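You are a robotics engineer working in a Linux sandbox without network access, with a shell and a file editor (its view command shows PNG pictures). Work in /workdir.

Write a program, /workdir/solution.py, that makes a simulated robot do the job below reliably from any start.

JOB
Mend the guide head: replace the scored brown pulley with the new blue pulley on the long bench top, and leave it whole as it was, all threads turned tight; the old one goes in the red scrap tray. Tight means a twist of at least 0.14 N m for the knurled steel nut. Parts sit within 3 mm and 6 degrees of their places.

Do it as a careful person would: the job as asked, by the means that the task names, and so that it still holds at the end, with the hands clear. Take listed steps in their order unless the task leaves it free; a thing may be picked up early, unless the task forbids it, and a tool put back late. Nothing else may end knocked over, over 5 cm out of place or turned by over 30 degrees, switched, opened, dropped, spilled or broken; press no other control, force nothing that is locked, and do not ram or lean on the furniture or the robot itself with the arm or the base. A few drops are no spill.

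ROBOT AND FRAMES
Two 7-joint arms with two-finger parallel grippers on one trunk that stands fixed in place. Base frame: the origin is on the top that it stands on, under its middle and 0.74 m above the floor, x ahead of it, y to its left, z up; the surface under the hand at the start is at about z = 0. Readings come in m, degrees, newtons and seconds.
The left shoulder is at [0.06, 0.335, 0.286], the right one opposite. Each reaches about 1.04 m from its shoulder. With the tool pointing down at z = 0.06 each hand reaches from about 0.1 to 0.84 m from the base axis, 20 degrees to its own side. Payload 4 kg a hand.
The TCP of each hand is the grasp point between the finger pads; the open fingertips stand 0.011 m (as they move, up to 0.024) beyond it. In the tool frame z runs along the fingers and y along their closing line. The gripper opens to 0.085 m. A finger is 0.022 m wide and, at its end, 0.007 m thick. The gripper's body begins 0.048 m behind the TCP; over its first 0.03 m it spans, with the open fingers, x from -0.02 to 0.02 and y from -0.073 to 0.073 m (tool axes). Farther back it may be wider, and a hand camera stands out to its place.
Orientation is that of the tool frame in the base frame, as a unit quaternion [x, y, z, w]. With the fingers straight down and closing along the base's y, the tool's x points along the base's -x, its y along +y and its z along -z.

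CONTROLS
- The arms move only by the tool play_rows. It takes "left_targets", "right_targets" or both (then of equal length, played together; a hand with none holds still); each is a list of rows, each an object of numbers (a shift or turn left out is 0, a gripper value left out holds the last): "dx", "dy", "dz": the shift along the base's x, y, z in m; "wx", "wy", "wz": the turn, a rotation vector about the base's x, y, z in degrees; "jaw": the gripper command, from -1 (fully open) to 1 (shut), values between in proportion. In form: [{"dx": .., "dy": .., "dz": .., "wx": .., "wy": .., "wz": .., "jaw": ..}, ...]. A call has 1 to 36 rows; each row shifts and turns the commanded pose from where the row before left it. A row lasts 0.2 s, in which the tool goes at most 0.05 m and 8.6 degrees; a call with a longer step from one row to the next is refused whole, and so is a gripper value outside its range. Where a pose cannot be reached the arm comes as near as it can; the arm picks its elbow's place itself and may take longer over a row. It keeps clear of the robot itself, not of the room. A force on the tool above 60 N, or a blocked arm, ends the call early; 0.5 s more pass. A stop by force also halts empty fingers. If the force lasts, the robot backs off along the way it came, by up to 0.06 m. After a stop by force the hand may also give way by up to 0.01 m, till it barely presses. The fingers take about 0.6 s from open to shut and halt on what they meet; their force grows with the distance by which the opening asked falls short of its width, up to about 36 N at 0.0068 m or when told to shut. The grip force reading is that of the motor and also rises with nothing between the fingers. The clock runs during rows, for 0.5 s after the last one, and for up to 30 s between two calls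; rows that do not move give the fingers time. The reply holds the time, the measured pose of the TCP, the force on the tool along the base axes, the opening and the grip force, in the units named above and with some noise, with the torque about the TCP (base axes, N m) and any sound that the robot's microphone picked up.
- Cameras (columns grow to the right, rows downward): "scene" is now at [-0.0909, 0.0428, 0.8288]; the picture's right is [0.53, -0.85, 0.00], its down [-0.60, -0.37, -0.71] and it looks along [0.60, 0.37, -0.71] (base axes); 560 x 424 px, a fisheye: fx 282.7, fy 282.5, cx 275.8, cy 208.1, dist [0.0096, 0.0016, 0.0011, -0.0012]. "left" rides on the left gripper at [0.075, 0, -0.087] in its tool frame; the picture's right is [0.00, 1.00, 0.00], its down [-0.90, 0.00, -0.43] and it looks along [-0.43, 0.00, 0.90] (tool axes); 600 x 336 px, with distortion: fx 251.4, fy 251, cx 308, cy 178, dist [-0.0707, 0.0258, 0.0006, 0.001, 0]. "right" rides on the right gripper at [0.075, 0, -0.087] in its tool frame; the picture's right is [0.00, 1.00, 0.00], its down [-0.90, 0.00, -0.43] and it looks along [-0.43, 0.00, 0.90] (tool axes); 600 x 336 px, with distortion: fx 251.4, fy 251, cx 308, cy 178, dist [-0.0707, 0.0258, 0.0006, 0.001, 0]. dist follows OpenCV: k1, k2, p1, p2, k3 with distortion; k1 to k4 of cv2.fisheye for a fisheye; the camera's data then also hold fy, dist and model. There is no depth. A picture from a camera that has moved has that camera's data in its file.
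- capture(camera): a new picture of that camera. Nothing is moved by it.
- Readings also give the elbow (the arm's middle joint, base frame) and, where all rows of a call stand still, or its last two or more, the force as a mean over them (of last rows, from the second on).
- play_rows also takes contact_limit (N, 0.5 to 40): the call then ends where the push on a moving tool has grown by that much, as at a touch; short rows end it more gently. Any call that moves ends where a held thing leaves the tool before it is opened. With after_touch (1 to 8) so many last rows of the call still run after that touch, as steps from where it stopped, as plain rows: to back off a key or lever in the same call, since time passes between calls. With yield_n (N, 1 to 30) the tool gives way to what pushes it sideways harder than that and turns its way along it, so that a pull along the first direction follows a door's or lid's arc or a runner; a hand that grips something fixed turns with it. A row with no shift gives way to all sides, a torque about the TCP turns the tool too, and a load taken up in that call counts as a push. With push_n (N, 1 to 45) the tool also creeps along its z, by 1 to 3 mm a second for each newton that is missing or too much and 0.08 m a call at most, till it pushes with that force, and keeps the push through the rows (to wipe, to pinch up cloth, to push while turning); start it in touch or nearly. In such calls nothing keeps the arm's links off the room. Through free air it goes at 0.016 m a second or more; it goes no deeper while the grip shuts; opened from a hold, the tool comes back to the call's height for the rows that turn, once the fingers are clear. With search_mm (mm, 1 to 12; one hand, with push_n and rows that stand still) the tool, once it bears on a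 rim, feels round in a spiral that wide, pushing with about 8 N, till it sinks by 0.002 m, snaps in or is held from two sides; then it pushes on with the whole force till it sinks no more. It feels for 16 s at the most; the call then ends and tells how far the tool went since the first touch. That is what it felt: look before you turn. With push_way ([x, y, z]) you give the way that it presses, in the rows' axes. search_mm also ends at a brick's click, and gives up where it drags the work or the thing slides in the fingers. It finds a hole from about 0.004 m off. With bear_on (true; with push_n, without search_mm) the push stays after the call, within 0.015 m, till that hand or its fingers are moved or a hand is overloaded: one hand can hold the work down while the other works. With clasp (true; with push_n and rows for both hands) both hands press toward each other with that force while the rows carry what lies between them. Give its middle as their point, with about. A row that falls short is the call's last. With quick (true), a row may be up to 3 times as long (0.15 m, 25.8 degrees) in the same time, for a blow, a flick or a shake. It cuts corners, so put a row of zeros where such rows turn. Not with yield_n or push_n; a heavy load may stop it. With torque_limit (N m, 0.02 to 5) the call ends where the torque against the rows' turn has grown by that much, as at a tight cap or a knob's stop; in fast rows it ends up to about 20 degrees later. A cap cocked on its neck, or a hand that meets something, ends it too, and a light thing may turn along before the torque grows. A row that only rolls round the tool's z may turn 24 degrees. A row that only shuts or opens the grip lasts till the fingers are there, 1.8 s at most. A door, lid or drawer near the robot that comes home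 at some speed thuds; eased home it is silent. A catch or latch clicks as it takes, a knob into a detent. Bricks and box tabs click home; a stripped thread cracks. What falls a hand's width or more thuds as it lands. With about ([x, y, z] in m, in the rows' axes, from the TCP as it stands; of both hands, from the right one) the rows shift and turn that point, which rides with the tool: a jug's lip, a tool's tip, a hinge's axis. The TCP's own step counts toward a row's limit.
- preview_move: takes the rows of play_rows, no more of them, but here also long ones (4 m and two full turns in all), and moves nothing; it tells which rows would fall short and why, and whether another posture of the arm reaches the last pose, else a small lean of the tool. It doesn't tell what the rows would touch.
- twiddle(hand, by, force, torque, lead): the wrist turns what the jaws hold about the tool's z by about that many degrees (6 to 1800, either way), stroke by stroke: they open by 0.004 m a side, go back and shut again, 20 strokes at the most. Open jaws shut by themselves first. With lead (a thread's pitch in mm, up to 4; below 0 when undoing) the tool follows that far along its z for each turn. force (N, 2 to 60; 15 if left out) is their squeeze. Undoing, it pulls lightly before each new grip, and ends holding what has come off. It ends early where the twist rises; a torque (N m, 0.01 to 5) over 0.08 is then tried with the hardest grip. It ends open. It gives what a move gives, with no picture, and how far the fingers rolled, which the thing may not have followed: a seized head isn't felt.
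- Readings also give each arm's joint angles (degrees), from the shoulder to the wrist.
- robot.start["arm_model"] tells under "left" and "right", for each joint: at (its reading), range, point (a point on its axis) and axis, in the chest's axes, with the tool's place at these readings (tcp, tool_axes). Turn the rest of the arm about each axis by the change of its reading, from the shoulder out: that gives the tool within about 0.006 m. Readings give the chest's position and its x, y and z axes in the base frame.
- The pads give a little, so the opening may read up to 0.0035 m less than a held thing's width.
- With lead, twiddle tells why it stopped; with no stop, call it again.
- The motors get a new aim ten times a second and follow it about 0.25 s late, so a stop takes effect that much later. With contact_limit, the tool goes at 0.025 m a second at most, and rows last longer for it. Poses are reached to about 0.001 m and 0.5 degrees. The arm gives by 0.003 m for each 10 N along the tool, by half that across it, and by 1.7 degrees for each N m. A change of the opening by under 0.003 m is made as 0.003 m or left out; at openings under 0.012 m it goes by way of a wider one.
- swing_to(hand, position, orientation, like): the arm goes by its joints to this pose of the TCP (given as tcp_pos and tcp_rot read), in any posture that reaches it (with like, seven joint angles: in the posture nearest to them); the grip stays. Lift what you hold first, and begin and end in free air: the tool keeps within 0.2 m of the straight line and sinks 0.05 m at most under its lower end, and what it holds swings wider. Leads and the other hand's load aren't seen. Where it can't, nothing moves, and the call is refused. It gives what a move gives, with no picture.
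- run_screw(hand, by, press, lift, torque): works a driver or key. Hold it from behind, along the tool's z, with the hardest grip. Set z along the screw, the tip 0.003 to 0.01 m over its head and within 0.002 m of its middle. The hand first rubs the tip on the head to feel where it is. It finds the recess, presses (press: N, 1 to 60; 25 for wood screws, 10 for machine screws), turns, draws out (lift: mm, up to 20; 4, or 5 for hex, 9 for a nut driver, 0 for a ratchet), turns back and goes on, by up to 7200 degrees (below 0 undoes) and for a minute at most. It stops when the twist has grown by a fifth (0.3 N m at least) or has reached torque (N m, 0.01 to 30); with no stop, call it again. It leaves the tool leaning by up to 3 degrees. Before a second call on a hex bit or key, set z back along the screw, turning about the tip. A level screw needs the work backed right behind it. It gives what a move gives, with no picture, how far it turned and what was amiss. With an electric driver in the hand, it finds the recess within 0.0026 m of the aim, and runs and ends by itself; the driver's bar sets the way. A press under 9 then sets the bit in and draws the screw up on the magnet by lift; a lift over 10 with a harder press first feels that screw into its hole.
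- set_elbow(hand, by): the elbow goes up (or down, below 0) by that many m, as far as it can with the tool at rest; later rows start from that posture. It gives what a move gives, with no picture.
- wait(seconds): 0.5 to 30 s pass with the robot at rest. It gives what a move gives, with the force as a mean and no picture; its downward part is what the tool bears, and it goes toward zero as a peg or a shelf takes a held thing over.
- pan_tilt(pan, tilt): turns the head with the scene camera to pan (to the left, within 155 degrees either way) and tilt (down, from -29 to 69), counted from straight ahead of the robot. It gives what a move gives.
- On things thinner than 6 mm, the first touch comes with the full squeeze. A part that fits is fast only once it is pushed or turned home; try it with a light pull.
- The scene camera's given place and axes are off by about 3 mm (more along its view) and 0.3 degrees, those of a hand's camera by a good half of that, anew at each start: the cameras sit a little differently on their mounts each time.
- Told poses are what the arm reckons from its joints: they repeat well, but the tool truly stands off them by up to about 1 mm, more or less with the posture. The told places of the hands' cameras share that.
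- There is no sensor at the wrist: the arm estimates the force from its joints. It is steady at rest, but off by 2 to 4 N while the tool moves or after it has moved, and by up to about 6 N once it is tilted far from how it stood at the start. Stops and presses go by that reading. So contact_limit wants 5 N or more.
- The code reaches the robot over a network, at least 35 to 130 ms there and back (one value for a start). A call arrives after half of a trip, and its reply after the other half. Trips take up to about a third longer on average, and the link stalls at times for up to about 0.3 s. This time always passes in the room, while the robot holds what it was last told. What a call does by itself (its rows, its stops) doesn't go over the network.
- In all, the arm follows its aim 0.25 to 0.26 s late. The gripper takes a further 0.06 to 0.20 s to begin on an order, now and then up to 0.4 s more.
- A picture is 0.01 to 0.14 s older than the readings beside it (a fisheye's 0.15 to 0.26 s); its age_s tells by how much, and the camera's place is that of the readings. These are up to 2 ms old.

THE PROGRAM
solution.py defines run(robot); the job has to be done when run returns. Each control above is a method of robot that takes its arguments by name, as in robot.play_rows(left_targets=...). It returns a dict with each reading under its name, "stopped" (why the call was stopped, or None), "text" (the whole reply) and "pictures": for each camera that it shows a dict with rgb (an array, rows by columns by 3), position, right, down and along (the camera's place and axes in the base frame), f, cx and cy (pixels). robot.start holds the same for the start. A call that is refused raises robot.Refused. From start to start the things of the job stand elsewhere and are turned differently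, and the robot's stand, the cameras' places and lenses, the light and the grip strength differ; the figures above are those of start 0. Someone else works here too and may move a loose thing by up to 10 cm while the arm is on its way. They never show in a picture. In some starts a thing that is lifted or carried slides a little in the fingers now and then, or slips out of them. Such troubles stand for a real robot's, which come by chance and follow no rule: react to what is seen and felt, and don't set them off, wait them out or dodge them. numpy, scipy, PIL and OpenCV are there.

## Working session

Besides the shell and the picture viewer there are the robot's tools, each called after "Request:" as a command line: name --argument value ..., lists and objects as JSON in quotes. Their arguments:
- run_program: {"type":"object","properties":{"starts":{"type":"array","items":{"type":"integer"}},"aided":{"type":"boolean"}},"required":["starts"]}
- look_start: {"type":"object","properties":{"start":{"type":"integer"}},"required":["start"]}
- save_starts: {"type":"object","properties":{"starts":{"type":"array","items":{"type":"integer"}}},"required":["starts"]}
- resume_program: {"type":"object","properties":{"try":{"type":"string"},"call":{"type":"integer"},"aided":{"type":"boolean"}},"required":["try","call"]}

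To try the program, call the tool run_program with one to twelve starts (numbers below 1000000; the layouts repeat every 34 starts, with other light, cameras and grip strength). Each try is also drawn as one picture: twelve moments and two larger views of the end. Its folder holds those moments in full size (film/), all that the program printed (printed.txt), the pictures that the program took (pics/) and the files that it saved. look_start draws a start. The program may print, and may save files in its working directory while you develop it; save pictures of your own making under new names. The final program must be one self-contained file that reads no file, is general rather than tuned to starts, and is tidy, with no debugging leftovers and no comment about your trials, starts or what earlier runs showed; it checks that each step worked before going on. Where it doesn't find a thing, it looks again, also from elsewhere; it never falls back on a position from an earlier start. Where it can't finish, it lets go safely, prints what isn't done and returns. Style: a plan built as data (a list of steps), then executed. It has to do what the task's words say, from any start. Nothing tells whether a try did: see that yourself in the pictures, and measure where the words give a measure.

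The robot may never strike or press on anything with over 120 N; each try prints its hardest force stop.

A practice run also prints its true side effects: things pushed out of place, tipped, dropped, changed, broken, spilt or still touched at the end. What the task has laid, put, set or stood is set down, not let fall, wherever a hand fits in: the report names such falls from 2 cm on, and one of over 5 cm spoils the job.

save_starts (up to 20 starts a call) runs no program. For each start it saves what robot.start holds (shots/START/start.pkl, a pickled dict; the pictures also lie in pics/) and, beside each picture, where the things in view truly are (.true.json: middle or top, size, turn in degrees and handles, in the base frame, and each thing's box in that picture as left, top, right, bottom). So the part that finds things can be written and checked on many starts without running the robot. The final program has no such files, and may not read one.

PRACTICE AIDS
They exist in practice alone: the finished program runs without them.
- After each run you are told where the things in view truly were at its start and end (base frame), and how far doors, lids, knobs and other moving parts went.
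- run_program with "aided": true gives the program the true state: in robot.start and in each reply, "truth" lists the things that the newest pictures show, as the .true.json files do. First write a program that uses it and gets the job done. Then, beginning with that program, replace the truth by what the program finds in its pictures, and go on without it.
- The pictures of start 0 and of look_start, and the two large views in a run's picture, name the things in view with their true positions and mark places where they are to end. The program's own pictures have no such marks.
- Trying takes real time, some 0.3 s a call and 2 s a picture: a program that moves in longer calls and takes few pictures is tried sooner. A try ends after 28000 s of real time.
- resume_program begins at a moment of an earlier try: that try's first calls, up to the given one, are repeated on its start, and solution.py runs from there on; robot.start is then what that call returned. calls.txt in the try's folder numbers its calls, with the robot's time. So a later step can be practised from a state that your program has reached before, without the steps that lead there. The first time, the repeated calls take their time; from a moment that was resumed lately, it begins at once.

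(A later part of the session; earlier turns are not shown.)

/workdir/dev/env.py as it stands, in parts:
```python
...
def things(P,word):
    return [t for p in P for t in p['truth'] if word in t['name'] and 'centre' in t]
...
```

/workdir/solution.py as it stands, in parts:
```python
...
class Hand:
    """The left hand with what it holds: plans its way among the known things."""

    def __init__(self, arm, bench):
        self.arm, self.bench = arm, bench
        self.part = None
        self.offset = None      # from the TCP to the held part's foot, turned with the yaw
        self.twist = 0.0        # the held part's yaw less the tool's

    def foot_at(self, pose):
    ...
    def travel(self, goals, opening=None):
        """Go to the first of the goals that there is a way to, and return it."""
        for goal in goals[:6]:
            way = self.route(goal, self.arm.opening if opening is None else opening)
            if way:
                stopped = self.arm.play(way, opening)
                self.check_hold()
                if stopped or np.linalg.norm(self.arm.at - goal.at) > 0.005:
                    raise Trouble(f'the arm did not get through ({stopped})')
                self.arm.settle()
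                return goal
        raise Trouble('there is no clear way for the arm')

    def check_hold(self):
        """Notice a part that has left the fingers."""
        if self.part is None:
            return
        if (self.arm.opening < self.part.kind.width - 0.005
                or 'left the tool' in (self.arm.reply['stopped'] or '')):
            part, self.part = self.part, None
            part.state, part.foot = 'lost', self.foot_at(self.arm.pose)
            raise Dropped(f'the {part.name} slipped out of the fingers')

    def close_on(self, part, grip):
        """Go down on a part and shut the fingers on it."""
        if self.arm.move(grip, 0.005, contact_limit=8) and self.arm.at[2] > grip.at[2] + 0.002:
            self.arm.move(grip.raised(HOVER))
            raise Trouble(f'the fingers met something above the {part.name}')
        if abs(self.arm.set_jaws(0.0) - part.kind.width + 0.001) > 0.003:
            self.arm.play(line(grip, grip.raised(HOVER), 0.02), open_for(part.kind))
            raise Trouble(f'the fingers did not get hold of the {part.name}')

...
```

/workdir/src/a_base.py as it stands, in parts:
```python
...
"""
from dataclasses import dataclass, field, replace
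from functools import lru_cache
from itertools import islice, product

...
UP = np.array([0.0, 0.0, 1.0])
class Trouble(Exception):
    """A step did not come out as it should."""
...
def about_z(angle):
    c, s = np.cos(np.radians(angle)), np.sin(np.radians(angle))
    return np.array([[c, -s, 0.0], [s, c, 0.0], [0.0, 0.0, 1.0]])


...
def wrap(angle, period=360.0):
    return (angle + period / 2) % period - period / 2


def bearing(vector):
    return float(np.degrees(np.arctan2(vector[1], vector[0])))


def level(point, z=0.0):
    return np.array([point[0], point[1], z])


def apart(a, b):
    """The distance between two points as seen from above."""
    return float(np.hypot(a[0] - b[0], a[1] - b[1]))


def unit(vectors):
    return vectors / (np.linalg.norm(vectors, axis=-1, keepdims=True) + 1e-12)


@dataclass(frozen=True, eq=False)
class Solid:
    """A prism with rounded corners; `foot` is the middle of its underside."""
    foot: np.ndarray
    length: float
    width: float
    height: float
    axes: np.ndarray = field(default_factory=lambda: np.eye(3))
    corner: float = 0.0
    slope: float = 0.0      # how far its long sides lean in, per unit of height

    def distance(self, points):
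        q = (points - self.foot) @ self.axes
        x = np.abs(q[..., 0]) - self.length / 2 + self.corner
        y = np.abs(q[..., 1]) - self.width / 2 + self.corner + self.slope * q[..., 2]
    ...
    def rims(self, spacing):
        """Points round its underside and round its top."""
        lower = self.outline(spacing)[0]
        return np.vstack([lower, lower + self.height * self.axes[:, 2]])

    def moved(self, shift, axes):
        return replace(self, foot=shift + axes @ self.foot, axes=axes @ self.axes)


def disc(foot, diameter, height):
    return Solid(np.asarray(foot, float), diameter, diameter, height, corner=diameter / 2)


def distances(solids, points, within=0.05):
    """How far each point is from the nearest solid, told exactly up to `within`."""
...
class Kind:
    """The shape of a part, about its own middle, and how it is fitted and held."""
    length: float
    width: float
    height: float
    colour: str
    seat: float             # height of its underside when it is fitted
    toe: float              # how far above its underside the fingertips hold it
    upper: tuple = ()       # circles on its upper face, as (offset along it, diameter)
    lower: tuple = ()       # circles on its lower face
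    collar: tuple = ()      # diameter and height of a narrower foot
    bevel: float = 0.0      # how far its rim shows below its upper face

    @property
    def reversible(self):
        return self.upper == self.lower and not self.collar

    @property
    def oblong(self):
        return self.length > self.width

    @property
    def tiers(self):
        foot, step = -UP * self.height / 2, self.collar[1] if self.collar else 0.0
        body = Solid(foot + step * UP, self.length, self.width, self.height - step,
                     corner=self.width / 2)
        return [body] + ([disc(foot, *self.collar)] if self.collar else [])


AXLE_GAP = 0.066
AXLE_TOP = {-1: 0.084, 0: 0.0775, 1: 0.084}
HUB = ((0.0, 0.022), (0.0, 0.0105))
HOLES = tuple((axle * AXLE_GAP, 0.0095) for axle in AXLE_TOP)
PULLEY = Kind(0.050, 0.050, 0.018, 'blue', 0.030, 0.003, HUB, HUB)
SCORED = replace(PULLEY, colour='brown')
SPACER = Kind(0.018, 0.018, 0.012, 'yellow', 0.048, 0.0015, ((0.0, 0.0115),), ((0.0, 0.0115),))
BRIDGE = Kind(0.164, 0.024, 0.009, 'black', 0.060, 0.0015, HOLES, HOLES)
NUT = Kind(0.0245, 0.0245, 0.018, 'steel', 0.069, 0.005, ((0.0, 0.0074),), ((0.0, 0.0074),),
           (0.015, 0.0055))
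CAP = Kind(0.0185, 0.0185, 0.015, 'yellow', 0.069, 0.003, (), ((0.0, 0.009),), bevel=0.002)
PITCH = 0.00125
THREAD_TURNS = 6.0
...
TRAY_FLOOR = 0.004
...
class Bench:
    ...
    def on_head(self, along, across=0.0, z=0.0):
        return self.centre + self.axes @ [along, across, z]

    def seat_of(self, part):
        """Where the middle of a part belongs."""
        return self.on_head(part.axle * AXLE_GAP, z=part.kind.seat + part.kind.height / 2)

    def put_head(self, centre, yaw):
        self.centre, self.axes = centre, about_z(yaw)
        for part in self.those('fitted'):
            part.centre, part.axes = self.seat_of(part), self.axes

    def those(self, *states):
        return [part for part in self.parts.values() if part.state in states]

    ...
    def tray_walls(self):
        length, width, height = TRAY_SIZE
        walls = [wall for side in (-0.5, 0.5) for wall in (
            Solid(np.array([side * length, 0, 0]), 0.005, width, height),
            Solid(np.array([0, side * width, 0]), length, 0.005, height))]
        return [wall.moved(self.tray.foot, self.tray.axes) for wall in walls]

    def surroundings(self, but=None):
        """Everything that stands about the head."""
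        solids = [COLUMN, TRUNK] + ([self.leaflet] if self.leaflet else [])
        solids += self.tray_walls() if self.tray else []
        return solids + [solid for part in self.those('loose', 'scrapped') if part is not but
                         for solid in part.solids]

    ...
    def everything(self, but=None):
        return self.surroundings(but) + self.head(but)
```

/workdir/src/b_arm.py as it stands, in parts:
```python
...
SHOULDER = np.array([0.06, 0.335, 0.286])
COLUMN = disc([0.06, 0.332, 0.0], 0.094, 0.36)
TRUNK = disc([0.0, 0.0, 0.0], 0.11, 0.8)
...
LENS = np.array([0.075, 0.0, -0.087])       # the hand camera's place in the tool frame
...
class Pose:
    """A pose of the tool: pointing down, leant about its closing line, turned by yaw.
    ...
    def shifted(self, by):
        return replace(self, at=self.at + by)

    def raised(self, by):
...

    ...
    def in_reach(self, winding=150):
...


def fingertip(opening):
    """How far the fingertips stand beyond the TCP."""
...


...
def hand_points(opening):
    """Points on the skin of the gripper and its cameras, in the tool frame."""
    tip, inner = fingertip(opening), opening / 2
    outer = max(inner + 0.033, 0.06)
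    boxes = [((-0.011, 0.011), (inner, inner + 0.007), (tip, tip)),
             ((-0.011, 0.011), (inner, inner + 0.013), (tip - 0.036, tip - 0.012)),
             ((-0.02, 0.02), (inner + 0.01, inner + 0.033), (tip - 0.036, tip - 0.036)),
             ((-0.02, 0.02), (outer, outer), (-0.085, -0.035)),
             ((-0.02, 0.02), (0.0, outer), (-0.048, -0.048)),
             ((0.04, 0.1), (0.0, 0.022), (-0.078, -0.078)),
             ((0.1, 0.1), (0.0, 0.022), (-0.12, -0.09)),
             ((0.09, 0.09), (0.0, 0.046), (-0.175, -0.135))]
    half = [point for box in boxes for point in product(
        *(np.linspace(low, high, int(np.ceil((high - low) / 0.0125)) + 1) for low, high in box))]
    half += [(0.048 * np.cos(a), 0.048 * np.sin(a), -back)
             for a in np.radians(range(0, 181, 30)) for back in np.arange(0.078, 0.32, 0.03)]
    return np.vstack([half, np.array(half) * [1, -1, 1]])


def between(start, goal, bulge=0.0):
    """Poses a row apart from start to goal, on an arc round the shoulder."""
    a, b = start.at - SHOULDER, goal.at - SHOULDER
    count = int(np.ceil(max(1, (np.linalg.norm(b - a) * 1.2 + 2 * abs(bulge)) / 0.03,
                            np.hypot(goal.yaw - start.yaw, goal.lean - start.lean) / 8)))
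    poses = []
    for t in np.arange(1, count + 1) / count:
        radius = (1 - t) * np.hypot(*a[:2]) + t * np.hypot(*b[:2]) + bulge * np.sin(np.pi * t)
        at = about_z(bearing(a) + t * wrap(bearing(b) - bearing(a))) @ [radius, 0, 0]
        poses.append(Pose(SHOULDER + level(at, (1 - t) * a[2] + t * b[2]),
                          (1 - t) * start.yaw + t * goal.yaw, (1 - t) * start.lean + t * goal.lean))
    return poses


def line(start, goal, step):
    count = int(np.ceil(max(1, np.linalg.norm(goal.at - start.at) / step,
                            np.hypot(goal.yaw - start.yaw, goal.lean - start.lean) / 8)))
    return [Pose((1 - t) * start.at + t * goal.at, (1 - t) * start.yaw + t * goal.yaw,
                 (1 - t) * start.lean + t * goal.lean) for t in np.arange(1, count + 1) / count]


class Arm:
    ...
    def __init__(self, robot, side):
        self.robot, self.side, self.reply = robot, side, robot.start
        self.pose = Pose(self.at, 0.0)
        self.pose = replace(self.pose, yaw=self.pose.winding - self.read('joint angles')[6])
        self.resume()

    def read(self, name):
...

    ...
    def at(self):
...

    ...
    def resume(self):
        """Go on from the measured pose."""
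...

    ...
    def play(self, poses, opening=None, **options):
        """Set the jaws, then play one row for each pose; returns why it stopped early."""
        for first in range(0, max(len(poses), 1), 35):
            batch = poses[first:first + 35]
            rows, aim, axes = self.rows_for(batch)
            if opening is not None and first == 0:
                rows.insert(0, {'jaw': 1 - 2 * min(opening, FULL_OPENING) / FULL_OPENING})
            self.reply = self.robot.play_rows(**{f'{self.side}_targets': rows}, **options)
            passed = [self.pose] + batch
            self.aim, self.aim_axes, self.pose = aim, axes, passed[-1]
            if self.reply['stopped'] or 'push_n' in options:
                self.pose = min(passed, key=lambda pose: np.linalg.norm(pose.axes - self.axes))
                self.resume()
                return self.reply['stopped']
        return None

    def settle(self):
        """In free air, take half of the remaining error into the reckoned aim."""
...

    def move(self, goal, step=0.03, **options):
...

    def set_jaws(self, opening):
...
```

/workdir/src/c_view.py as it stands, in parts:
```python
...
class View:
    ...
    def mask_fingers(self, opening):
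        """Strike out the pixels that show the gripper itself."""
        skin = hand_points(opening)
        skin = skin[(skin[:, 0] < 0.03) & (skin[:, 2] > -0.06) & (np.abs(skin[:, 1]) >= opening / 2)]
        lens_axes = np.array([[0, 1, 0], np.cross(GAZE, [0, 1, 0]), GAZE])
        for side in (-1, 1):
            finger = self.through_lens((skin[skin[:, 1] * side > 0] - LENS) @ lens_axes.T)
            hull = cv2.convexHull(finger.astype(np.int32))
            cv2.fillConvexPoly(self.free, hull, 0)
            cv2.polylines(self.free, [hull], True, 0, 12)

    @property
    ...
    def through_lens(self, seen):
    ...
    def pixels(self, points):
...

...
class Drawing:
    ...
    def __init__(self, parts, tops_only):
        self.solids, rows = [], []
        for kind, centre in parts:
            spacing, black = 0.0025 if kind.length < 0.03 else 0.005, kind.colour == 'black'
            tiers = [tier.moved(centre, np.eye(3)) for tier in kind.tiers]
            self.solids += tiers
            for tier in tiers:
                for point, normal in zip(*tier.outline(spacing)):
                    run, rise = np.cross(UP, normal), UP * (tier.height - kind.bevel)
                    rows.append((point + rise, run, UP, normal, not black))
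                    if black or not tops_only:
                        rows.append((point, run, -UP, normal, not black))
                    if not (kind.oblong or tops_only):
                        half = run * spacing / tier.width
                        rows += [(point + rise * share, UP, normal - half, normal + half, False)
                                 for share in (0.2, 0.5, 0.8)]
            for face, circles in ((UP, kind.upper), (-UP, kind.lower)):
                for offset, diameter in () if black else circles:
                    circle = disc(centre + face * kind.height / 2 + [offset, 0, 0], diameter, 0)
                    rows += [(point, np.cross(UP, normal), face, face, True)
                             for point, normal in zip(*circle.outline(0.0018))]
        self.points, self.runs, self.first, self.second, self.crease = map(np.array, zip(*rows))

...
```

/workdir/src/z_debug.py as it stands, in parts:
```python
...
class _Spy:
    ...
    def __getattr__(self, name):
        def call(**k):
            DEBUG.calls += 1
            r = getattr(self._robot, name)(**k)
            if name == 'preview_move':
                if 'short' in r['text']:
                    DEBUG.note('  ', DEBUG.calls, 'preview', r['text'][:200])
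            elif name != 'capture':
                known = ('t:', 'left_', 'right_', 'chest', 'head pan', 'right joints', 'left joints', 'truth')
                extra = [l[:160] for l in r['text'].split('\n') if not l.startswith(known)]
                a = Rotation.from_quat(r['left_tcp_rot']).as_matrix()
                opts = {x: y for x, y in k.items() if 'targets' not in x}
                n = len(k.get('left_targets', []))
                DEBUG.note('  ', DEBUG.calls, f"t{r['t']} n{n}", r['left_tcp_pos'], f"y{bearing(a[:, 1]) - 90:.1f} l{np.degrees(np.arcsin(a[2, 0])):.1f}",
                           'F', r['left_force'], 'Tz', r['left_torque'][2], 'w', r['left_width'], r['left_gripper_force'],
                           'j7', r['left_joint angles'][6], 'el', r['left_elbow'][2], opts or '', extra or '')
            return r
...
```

```bash
cd /workdir; mkdir -p old; cp src/d_hand.py old/d_hand_old.py; mv src/e_job_aided.py src/c_truth.py old/
python3 - <<'EOF'
s=open('src/a_base.py').read()
s=s.replace("from itertools import islice, product","from heapq import heapify, heappop, heappush\nfrom itertools import islice, product")
s=s.replace("""    bevel: float = 0.0      # how far its rim shows below its upper face
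""","""    bevel: float = 0.0      # how far its rims show below its upper face
    proud: float = 0.0      # how far above its seat it rests when it is merely put on
""")
s=s.replace("PULLEY = Kind(0.050, 0.050, 0.018, 'blue', 0.030, 0.003, HUB, HUB)","PULLEY = Kind(0.050, 0.050, 0.018, 'blue', 0.030, 0.003, HUB, HUB, bevel=0.0008)")
s=s.replace("""           (0.015, 0.0055))
""","""           (0.015, 0.0055), proud=0.0085)
""")
s=s.replace("((0.0, 0.009),), bevel=0.002)","((0.0, 0.009),),\n           bevel=0.002, proud=0.002)")
s=s.replace('''def unit(vectors):
    return vectors / (np.linalg.norm(vectors, axis=-1, keepdims=True) + 1e-12)
''','''def unit(vectors):
    return vectors / (np.linalg.norm(vectors, axis=-1, keepdims=True) + 1e-12)


def best_first(options, surcharge):
    """Yield the items of (cost, item) pairs, the cheapest first.

    An item's surcharge is only reckoned when its turn comes; None rules it out.
    """
    queue = [(cost, index, False, item) for index, (cost, item) in enumerate(options)]
    heapify(queue)
    while queue:
        cost, index, charged, item = heappop(queue)
        if charged:
            yield item
        elif (extra := surcharge(item)) is not None:
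            heappush(queue, (cost + extra, index, True, item))
''')
s=s.replace('''        return [body] + ([disc(foot, *self.collar)] if self.collar else [])
''','''        return [body] + ([disc(foot, *self.collar)] if self.collar else [])

    @cached_property
    def skin(self):
        """Points on its rims and along the middle of its faces."""
        spine = product(np.arange(-11, 12) * 0.006 if self.oblong else [0], [0],
                        (-self.height / 2, self.height / 2))
        return np.vstack([tier.rims(0.004) for tier in self.tiers] + list(spine))

    def extent(self, axes, direction):
        """How far it reaches from its middle in a direction."""
        return (self.skin @ (direction @ axes)).max()
''')
s=s.replace("from functools import lru_cache","from functools import cached_property, lru_cache")
s=s.replace("PITCH = 0.00125","BENCH_TOP = Solid(np.array([0.0, 0.0, -0.1]), 4.0, 4.0, 0.1)\nPITCH = 0.00125")
s=s.replace('''            Solid(np.array([0, side * width, 0]), length, 0.005, height))]
        return [wall.moved(self.tray.foot, self.tray.axes) for wall in walls]
''','''            Solid(np.array([0, side * width, 0]), length, 0.005, height))]
        walls.append(Solid(np.zeros(3), length, width, TRAY_FLOOR))
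        return [wall.moved(self.tray.foot, self.tray.axes) for wall in walls]
''')
s=s.replace("solids = [COLUMN, TRUNK] + (","solids = [BENCH_TOP, COLUMN, TRUNK] + (")
s=s.replace('''    def put_head(self''','''    def rest_of(self, part):
        """Where its middle comes to rest when it is merely put on."""
        return self.seat_of(part) + part.kind.proud * UP

    def put_head(self''')
open('src/a_base.py','w').write(s)

s=open('src/b_arm.py').read()
s=s.replace('''    return np.vstack([half, np.array(half) * [1, -1, 1]])
''','''    return np.vstack([half, np.array(half) * [1, -1, 1]])
''')
a=s.index('def between('); b=s.index('def line(')
s=s[:a]+'''def between(start, goal, bulge=0.0):
    """Poses a row apart from start to goal, with the wrist on an arc round the shoulder."""
    a, b = start.wrist - SHOULDER, goal.wrist - SHOULDER

    def on_arc(t):
        pose = Pose((1 - t) * start.at + t * goal.at, (1 - t) * start.yaw + t * goal.yaw,
                    (1 - t) * start.lean + t * goal.lean)
        radius = (1 - t) * np.hypot(*a[:2]) + t * np.hypot(*b[:2]) + bulge * np.sin(np.pi * t)
        wrist = SHOULDER + radius * about_z(bearing(a) + t * wrap(bearing(b) - bearing(a)))[:, 0]
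        return pose.shifted(level(wrist - pose.wrist))

    steps = np.linalg.norm(np.diff([on_arc(t).at for t in np.linspace(0, 1, 9)], axis=0), axis=1)
    count = int(np.ceil(max(1, 8 * steps.max() / 0.03,
                            np.hypot(goal.yaw - start.yaw, goal.lean - start.lean) / 8)))
    return [on_arc(t) for t in np.arange(1, count + 1) / count]


'''+s[b:]
s=s.replace('''    @property
    def winding(self):''','''    @property
    def hanging(self):
        """The upright pose under the same wrist."""
        return Pose(level(self.wrist, self.at[2]), self.yaw)

    @property
    def winding(self):''')
s=s.replace("""        self.robot, self.side, self.reply = robot, side, robot.start
""","""        self.robot, self.side, self.reply = robot, side, robot.start
        self.snaps = 0
""")
s=s.replace("""            passed = [self.pose] + batch
""","""            self.snaps += bool(re.search(r'heard:.*(snap|click)', self.reply['text']))
            passed = [self.pose] + batch
""")
open('src/b_arm.py','w').write(s)
s=open('src/a_base.py').read()
s=s.replace("from dataclasses import","import re\nfrom dataclasses import")
open('src/a_base.py','w').write(s)

s=open('src/c_view.py').read()
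s=s.replace('''            finger = self.through_lens((skin[skin[:, 1] * side > 0] - LENS) @ lens_axes.T)
            hull = cv2.convexHull(finger.astype(np.int32))
            cv2.fillConvexPoly(self.free, hull, 0)
            cv2.polylines(self.free, [hull], True, 0, 12)
''','''            self.mask(self.through_lens((skin[skin[:, 1] * side > 0] - LENS) @ lens_axes.T))

    def mask(self, pixels):
        hull = cv2.convexHull(pixels.astype(np.int32))
        cv2.fillConvexPoly(self.free, hull, 0)
        cv2.polylines(self.free, [hull], True, 0, 12)
''')
s=s.replace('''                    circle = disc(centre + face * kind.height / 2 + [offset, 0, 0], diameter, 0)
''','''                    middle = centre + face * (kind.height / 2 - kind.bevel) + [offset, 0, 0]
                    circle = disc(middle, diameter, 0)
''')
open('src/c_view.py','w').write(s)
EOF
cat > src/d_hand.py <<'EOF'


# ------------------------------------------------------------------- moving and handling

HOVER = 0.07            # how far above a grip the hand waits and looks
PLAY = 0.014            # how much wider than a part the fingers open
YAWS = np.arange(-345.0, 30.0, 15.0)
LEANS = range(-45, 61, 5)
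NUDGES = np.array([reach * about_z(angle)[:, 0]
                   for reach in (0.003, 0.006, 0.011) for angle in range(0, 360, 45)])


@dataclass(frozen=True, eq=False)
class Grip:
    pose: Pose
    width: float            # of the part between the fingers
    rest: float             # the lean at which to set the part down again
    tilt: float             # how far from upright it will then be
    plain: bool = True      # whether it holds an upright part squarely by its middle


def grip_on(part, yaw, lean):
    """The grip that closes on a part's middle, with the fingertips just off its support."""
    kind, closing = part.kind, about_z(yaw)[:, 1]
    width = kind.extent(part.axes, closing) + kind.extent(part.axes, -closing)
    toe = kind.toe if part.tilt < 1 else 0.002
    depth = min(kind.extent(part.axes, -UP) - toe, 0.012)
    tip, slant = fingertip(width), np.radians(lean)
    height = tip * np.cos(slant) + 0.011 * abs(np.sin(slant)) - depth
    pose = Pose(part.centre + about_z(yaw) @ [(tip - 0.007) * np.sin(slant), 0, height], yaw, lean)
    ahead, aside, up = part.axes[:, 2] @ about_z(yaw)
    upright = lean - np.degrees(np.arctan2(ahead, up))
    rests = [(abs(wrap(turn, 180 if kind.reversible else 360)), abs(upright + turn), upright + turn)
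             for turn in range(-180, 181, 180 if kind.oblong else 90)
             if LEANS[0] <= upright + turn <= LEANS[-1] and abs(aside) < (0.7 if kind.oblong else 0.1)]
    tilt, _, rest = min(rests, default=(200, 0, lean))
    return Grip(pose, width, rest, tilt, part.tilt < 1)


class Hand:
    """The left hand with what it holds: plans its way among the known things."""

    def __init__(self, arm, bench):
        self.arm, self.bench = arm, bench
        self.part, self.grip = None, None
        self.hold = None        # the held part's centre and axes in the tool frame
        self.mishaps = []       # poses that did not work out

    def load_at(self, pose):
        """Centre and axes of the held part in this pose of the tool."""
        return pose.at + pose.axes @ self.hold[0], pose.axes @ self.hold[1]

    def pose_for(self, centre, yaw):
        """The pose that brings the held part to `centre`, the right way up."""
        pose = Pose(centre, yaw, self.grip.rest)
        return pose.shifted(-pose.axes @ self.hold[0])

    def load_points(self, pose):
        centre, axes = self.load_at(pose)
        return centre + self.part.kind.skin @ axes.T

    # -- room and routes

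    def room(self, poses, opening, solids):
        """The least clearance of the hand and its load in these poses."""
        skin = hand_points(round(opening, 3))
        points = [pose.at + skin @ pose.axes.T for pose in poses]
        points += [self.load_points(pose) for pose in poses if self.part]
        return distances(solids, np.vstack(points), 0.02).min()

    def hazard(self, pose, opening, solids):
        """What the tightness of going down into this pose costs; None if it cannot be done."""
        way = [pose.raised(up) for up in (0, 0.02, 0.045, HOVER)]
        if not (way[0].in_reach() and way[-1].in_reach()):
            return None
        skin = hand_points(round(opening, 3))
        points = np.vstack([step.at + skin @ step.axes.T for step in way])
        margins = np.tile(np.where(skin[:, 2] > -0.02, 0.0005, 0.003), len(way))
        gaps = distances(solids, points, 0.02) - margins
        if gaps.min() < 0:
            return None
        cost = sum(6.0 for other in self.mishaps if np.linalg.norm(other.at - pose.at) < 0.02
                   and abs(other.yaw - pose.yaw) < 25 and abs(other.lean - pose.lean) < 12)
        near = gaps < 0.011
        if near.any():
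            nudged = distances(solids, points[near] + NUDGES[:, None], 0.02)
            cost += 12 * (nudged < margins[near]).any(axis=1).mean()
        return cost

    def route(self, goal, opening):
        """A low, clear way to the goal, or None."""
        start, solids = self.arm.pose, self.bench.everything()
        least = min(0.005, self.room([start], opening, solids), self.room([goal], opening, solids))
        if not goal.in_reach(170):
            return None

        @lru_cache(maxsize=None)
        def legs(lift, bulge, hang):
            height = max(start.at[2], goal.at[2], min(start.at[2], goal.at[2]) + lift)
            a, b = (replace(pose, at=level(pose.at, height)) for pose in (start, goal))
            across = (between(a, a.hanging) + between(a.hanging, b.hanging, bulge)
                      + between(b.hanging, b)) if hang else between(a, b, bulge)
            return line(start, a, 0.03), across, line(b, goal, 0.03)

        def tightness(detour):
            up, across, down = legs(*detour)
            if not all(pose.in_reach(170) for pose in across[2:-1]):
                return None
            room = self.room(up + down, opening, solids)
            if room > least - 0.001:
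                fine = [step for pair in zip(up[-1:] + across, across) for step in line(*pair, 0.016)]
                room = self.room(fine, opening, solids)
            return 30 * max(0.011 - room, 0) if room > least - 0.001 else None

        leaning = max(abs(start.lean), abs(goal.lean)) > 3
        detours = product((0, 0.03, 0.06, 0.1, 0.16, 0.23, 0.3), (0, 0.04, -0.04, 0.09),
                          (False, True) if leaning else (False,))
        options = [(d[0] + abs(d[1]) / 2 + 0.04 * d[2], d) for d in detours]
        ways = (sum(legs(*detour), []) for detour in best_first(options, tightness))
        return next(filter(self.arm.can_follow, islice(ways, 6)), None)

    def go(self, goal, opening=None):
        """Go to the goal if there is a way to it, and tell whether there was."""
        way = self.route(goal, self.arm.opening if opening is None else opening)
        if way is None:
            return False
        stopped = self.arm.play(way, opening)
        self.check_hold()
        if stopped or np.linalg.norm(self.arm.at - goal.at) > 0.005:
            self.mishaps.append(goal.raised(-HOVER))
            self.arm.resume()
            raise Trouble(f'the arm did not get through ({stopped})')
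        self.arm.settle()
        return True

    def approach(self, poses, above, opening=None):
        """Go above the first of the poses that there is a way to, and return that pose."""
        for pose in islice(poses, 8):
            if self.go(pose.raised(above), opening):
                return pose
        raise Trouble('there is no clear way for the arm')

    # -- taking hold

    def grips(self, part, lean=0.0, ceiling=np.inf):
        """The ways to take a part that there is room for, the best first."""
        kind, liked = part.kind, self.bench.yaw - 180
        square = bearing(part.axes[:, 0 if kind.oblong else 2]) + np.arange(-540, 181, 90)
        yaws = YAWS if part.tilt < 1 or part.tilt > 179 else np.r_[square, YAWS[::2]]
        options = []
        for yaw, slant in product(square[::2] if kind.oblong else yaws, LEANS):
            if Pose(part.centre, yaw, slant).in_reach(160):
                grip = grip_on(part, yaw, slant)
                cost = (abs(slant - lean) + abs(grip.rest - lean)) / 10 + grip.tilt / 6
                options.append((cost + abs(yaw - liked) / 200, grip))
        shifts = product((0, 1, -1), (0, 0.003, 0.006))
        for cost, grip, (ahead, up) in [(*option, shift) for shift in list(shifts)[1:] for option in options]:
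            if up < kind.extent(part.axes, -UP) - 0.002:
                shift = about_z(grip.pose.yaw) @ [ahead * (0.03 if kind.oblong else 0.006), 0, up]
                options.append((cost + 10 + 3 * abs(ahead) + 800 * up,
                                replace(grip, pose=grip.pose.shifted(shift), plain=False)))
        solids = self.bench.everything(part)
        return best_first([option for option in options if option[0] < ceiling],
                          lambda grip: self.hazard(grip.pose, grip.width + PLAY, solids))

    def close_on(self, part, grip):
        """Go down on a part and shut the fingers on it."""
        self.arm.move(grip.pose.raised(0.04))
        touched = self.arm.move(grip.pose, 0.005, contact_limit=8)
        if touched and self.arm.at[2] > grip.pose.at[2] + 0.003:
            failure = 'met something above'
        elif self.arm.set_jaws(0.0) < 0.005:
            failure = 'did not find'
        elif grip.plain and abs(self.arm.opening - grip.width + 0.0005) > 0.003:
            failure = 'did not close squarely on'
        else:
            return
        self.mishaps.append(grip.pose)
        part.state = 'lost' if part.state == 'loose' else part.state
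        raise Trouble(f'the fingers {failure} the {part.name}')

    def take_up(self, part, grip):
        """Count the part as held in this grip, and lift it straight up till it is clear."""
        pose = grip.pose
        self.part, self.grip, part.state = part, grip, 'held'
        self.hold = (part.centre - pose.at) @ pose.axes, pose.axes.T @ part.axes
        self.lift_clear()

    def lift_clear(self):
        points, solids = self.load_points(self.arm.pose), self.bench.everything()
        rises = max(0.04 - points[:, 2].min(), 0.0) + np.arange(0, 0.1, 0.005)
        rise = next((up for up in rises if distances(solids, points + up * UP).min() > 0.011), rises[-1])
        stopped = self.arm.move(self.arm.pose.raised(rise), 0.008)
        self.check_hold()
        if stopped:
            part = self.part
            self.let_go('lost')
            raise Trouble(f'the {part.name} is stuck')

    def check_hold(self):
        """Notice a part that has left the fingers."""
        if self.part and (self.arm.opening < 0.005 or 'left the tool' in (self.arm.reply['stopped'] or '')):
            part, self.part = self.part, None
            part.state, part.centre = 'lost', self.load_at(self.arm.pose)[0]
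            raise Trouble(f'the {part.name} slipped out of the fingers')

    # -- setting down

    def lower_to(self, pose, limit):
        """Lower the held part till it bears; returns how far above the pose that was, or None."""
        touched = self.arm.move(pose.raised(-0.006), 0.003, contact_limit=limit)
        self.check_hold()
        return self.arm.at[2] - pose.at[2] if touched else None

    def let_go(self, state):
        """Open the fingers and rise off the part."""
        self.part.centre, self.part.axes = self.load_at(self.arm.pose)
        self.part.state, self.part = state, None
        self.withdraw()

    def withdraw(self):
        pose = self.arm.pose
        opening = self.arm.opening + PLAY * (self.arm.read('gripper_force') > 10) * 0.85
        self.arm.play(line(pose, pose.raised(HOVER), 0.015), opening)
        self.arm.settle()

    def parking_poses(self):
        """Poses that stand the held part on free bench, where it can be taken up again."""
        bench, part, grip = self.bench, self.part, self.grip
        solids = bench.everything()
        around = [solid for solid in solids if solid is not BENCH_TOP]
        others = [solid for other in bench.those('loose') for solid in other.solids]
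        options = []
        for yaw in bench.yaw - 180 + np.array([0, 45, -45, 90, -90, 135, -135, -180]):
            pose = self.pose_for(np.zeros(3), yaw)
            tips = pose.at + hand_points(round(grip.width + PLAY, 3)) @ pose.axes.T
            pose = pose.raised(-min(self.load_points(pose)[:, 2].min(), tips[:, 2].min()))
            for along, across in product(np.arange(-0.3, 0.31, 0.02), np.arange(-0.16, 0.17, 0.02)):
                spot = bench.on_head(along, across)
                cost = 10 * apart(spot, bench.centre) + 5 * apart(spot, self.arm.at)
                options.append((cost + abs(yaw - bench.yaw + 180) / 400, pose.shifted(spot)))

        def crowding(pose):
            if not pose.in_reach(135):
                return None
            points = self.load_points(pose)
            if distances(around, points).min() < 0.03 or distances(others, points).min() < 0.045:
                return None
            cost = self.hazard(pose.raised(0.003), grip.width + PLAY, solids)
            if cost is None or grip.tilt == 0:
                upright = replace(pose.raised(0.003), lean=0.0)
                again = self.hazard(upright, grip.width + PLAY, solids)
                return None if cost is None or again is None else cost + again
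            centre, axes = self.load_at(pose)
            parked = replace(part, centre=level(centre, part.kind.extent(axes, -UP)), axes=axes)
            return cost if next(self.grips(parked, ceiling=12 + 15 * (parked.tilt > 135)), None) else None

        return best_first(options, crowding)

    def park(self):
        """Set the held part down on the bench."""
        part, grip = self.part, self.grip
        pose = self.approach(self.parking_poses(), 0.04)
        self.arm.move(pose.raised(0.015), 0.01, contact_limit=8)
        self.check_hold()
        above = self.lower_to(pose, 5)
        if above is None or above > 0.008:
            self.mishaps.append(pose)
            raise Trouble(f'the {part.name} found no bare bench to stand on')
        self.let_go('loose')
        if grip.tilt == 0:
            part.axes = about_z(bearing(part.axes[:, 0]))
        part.centre = level(part.centre, part.kind.extent(part.axes, -UP))
EOF
```

```text
(no output)
```

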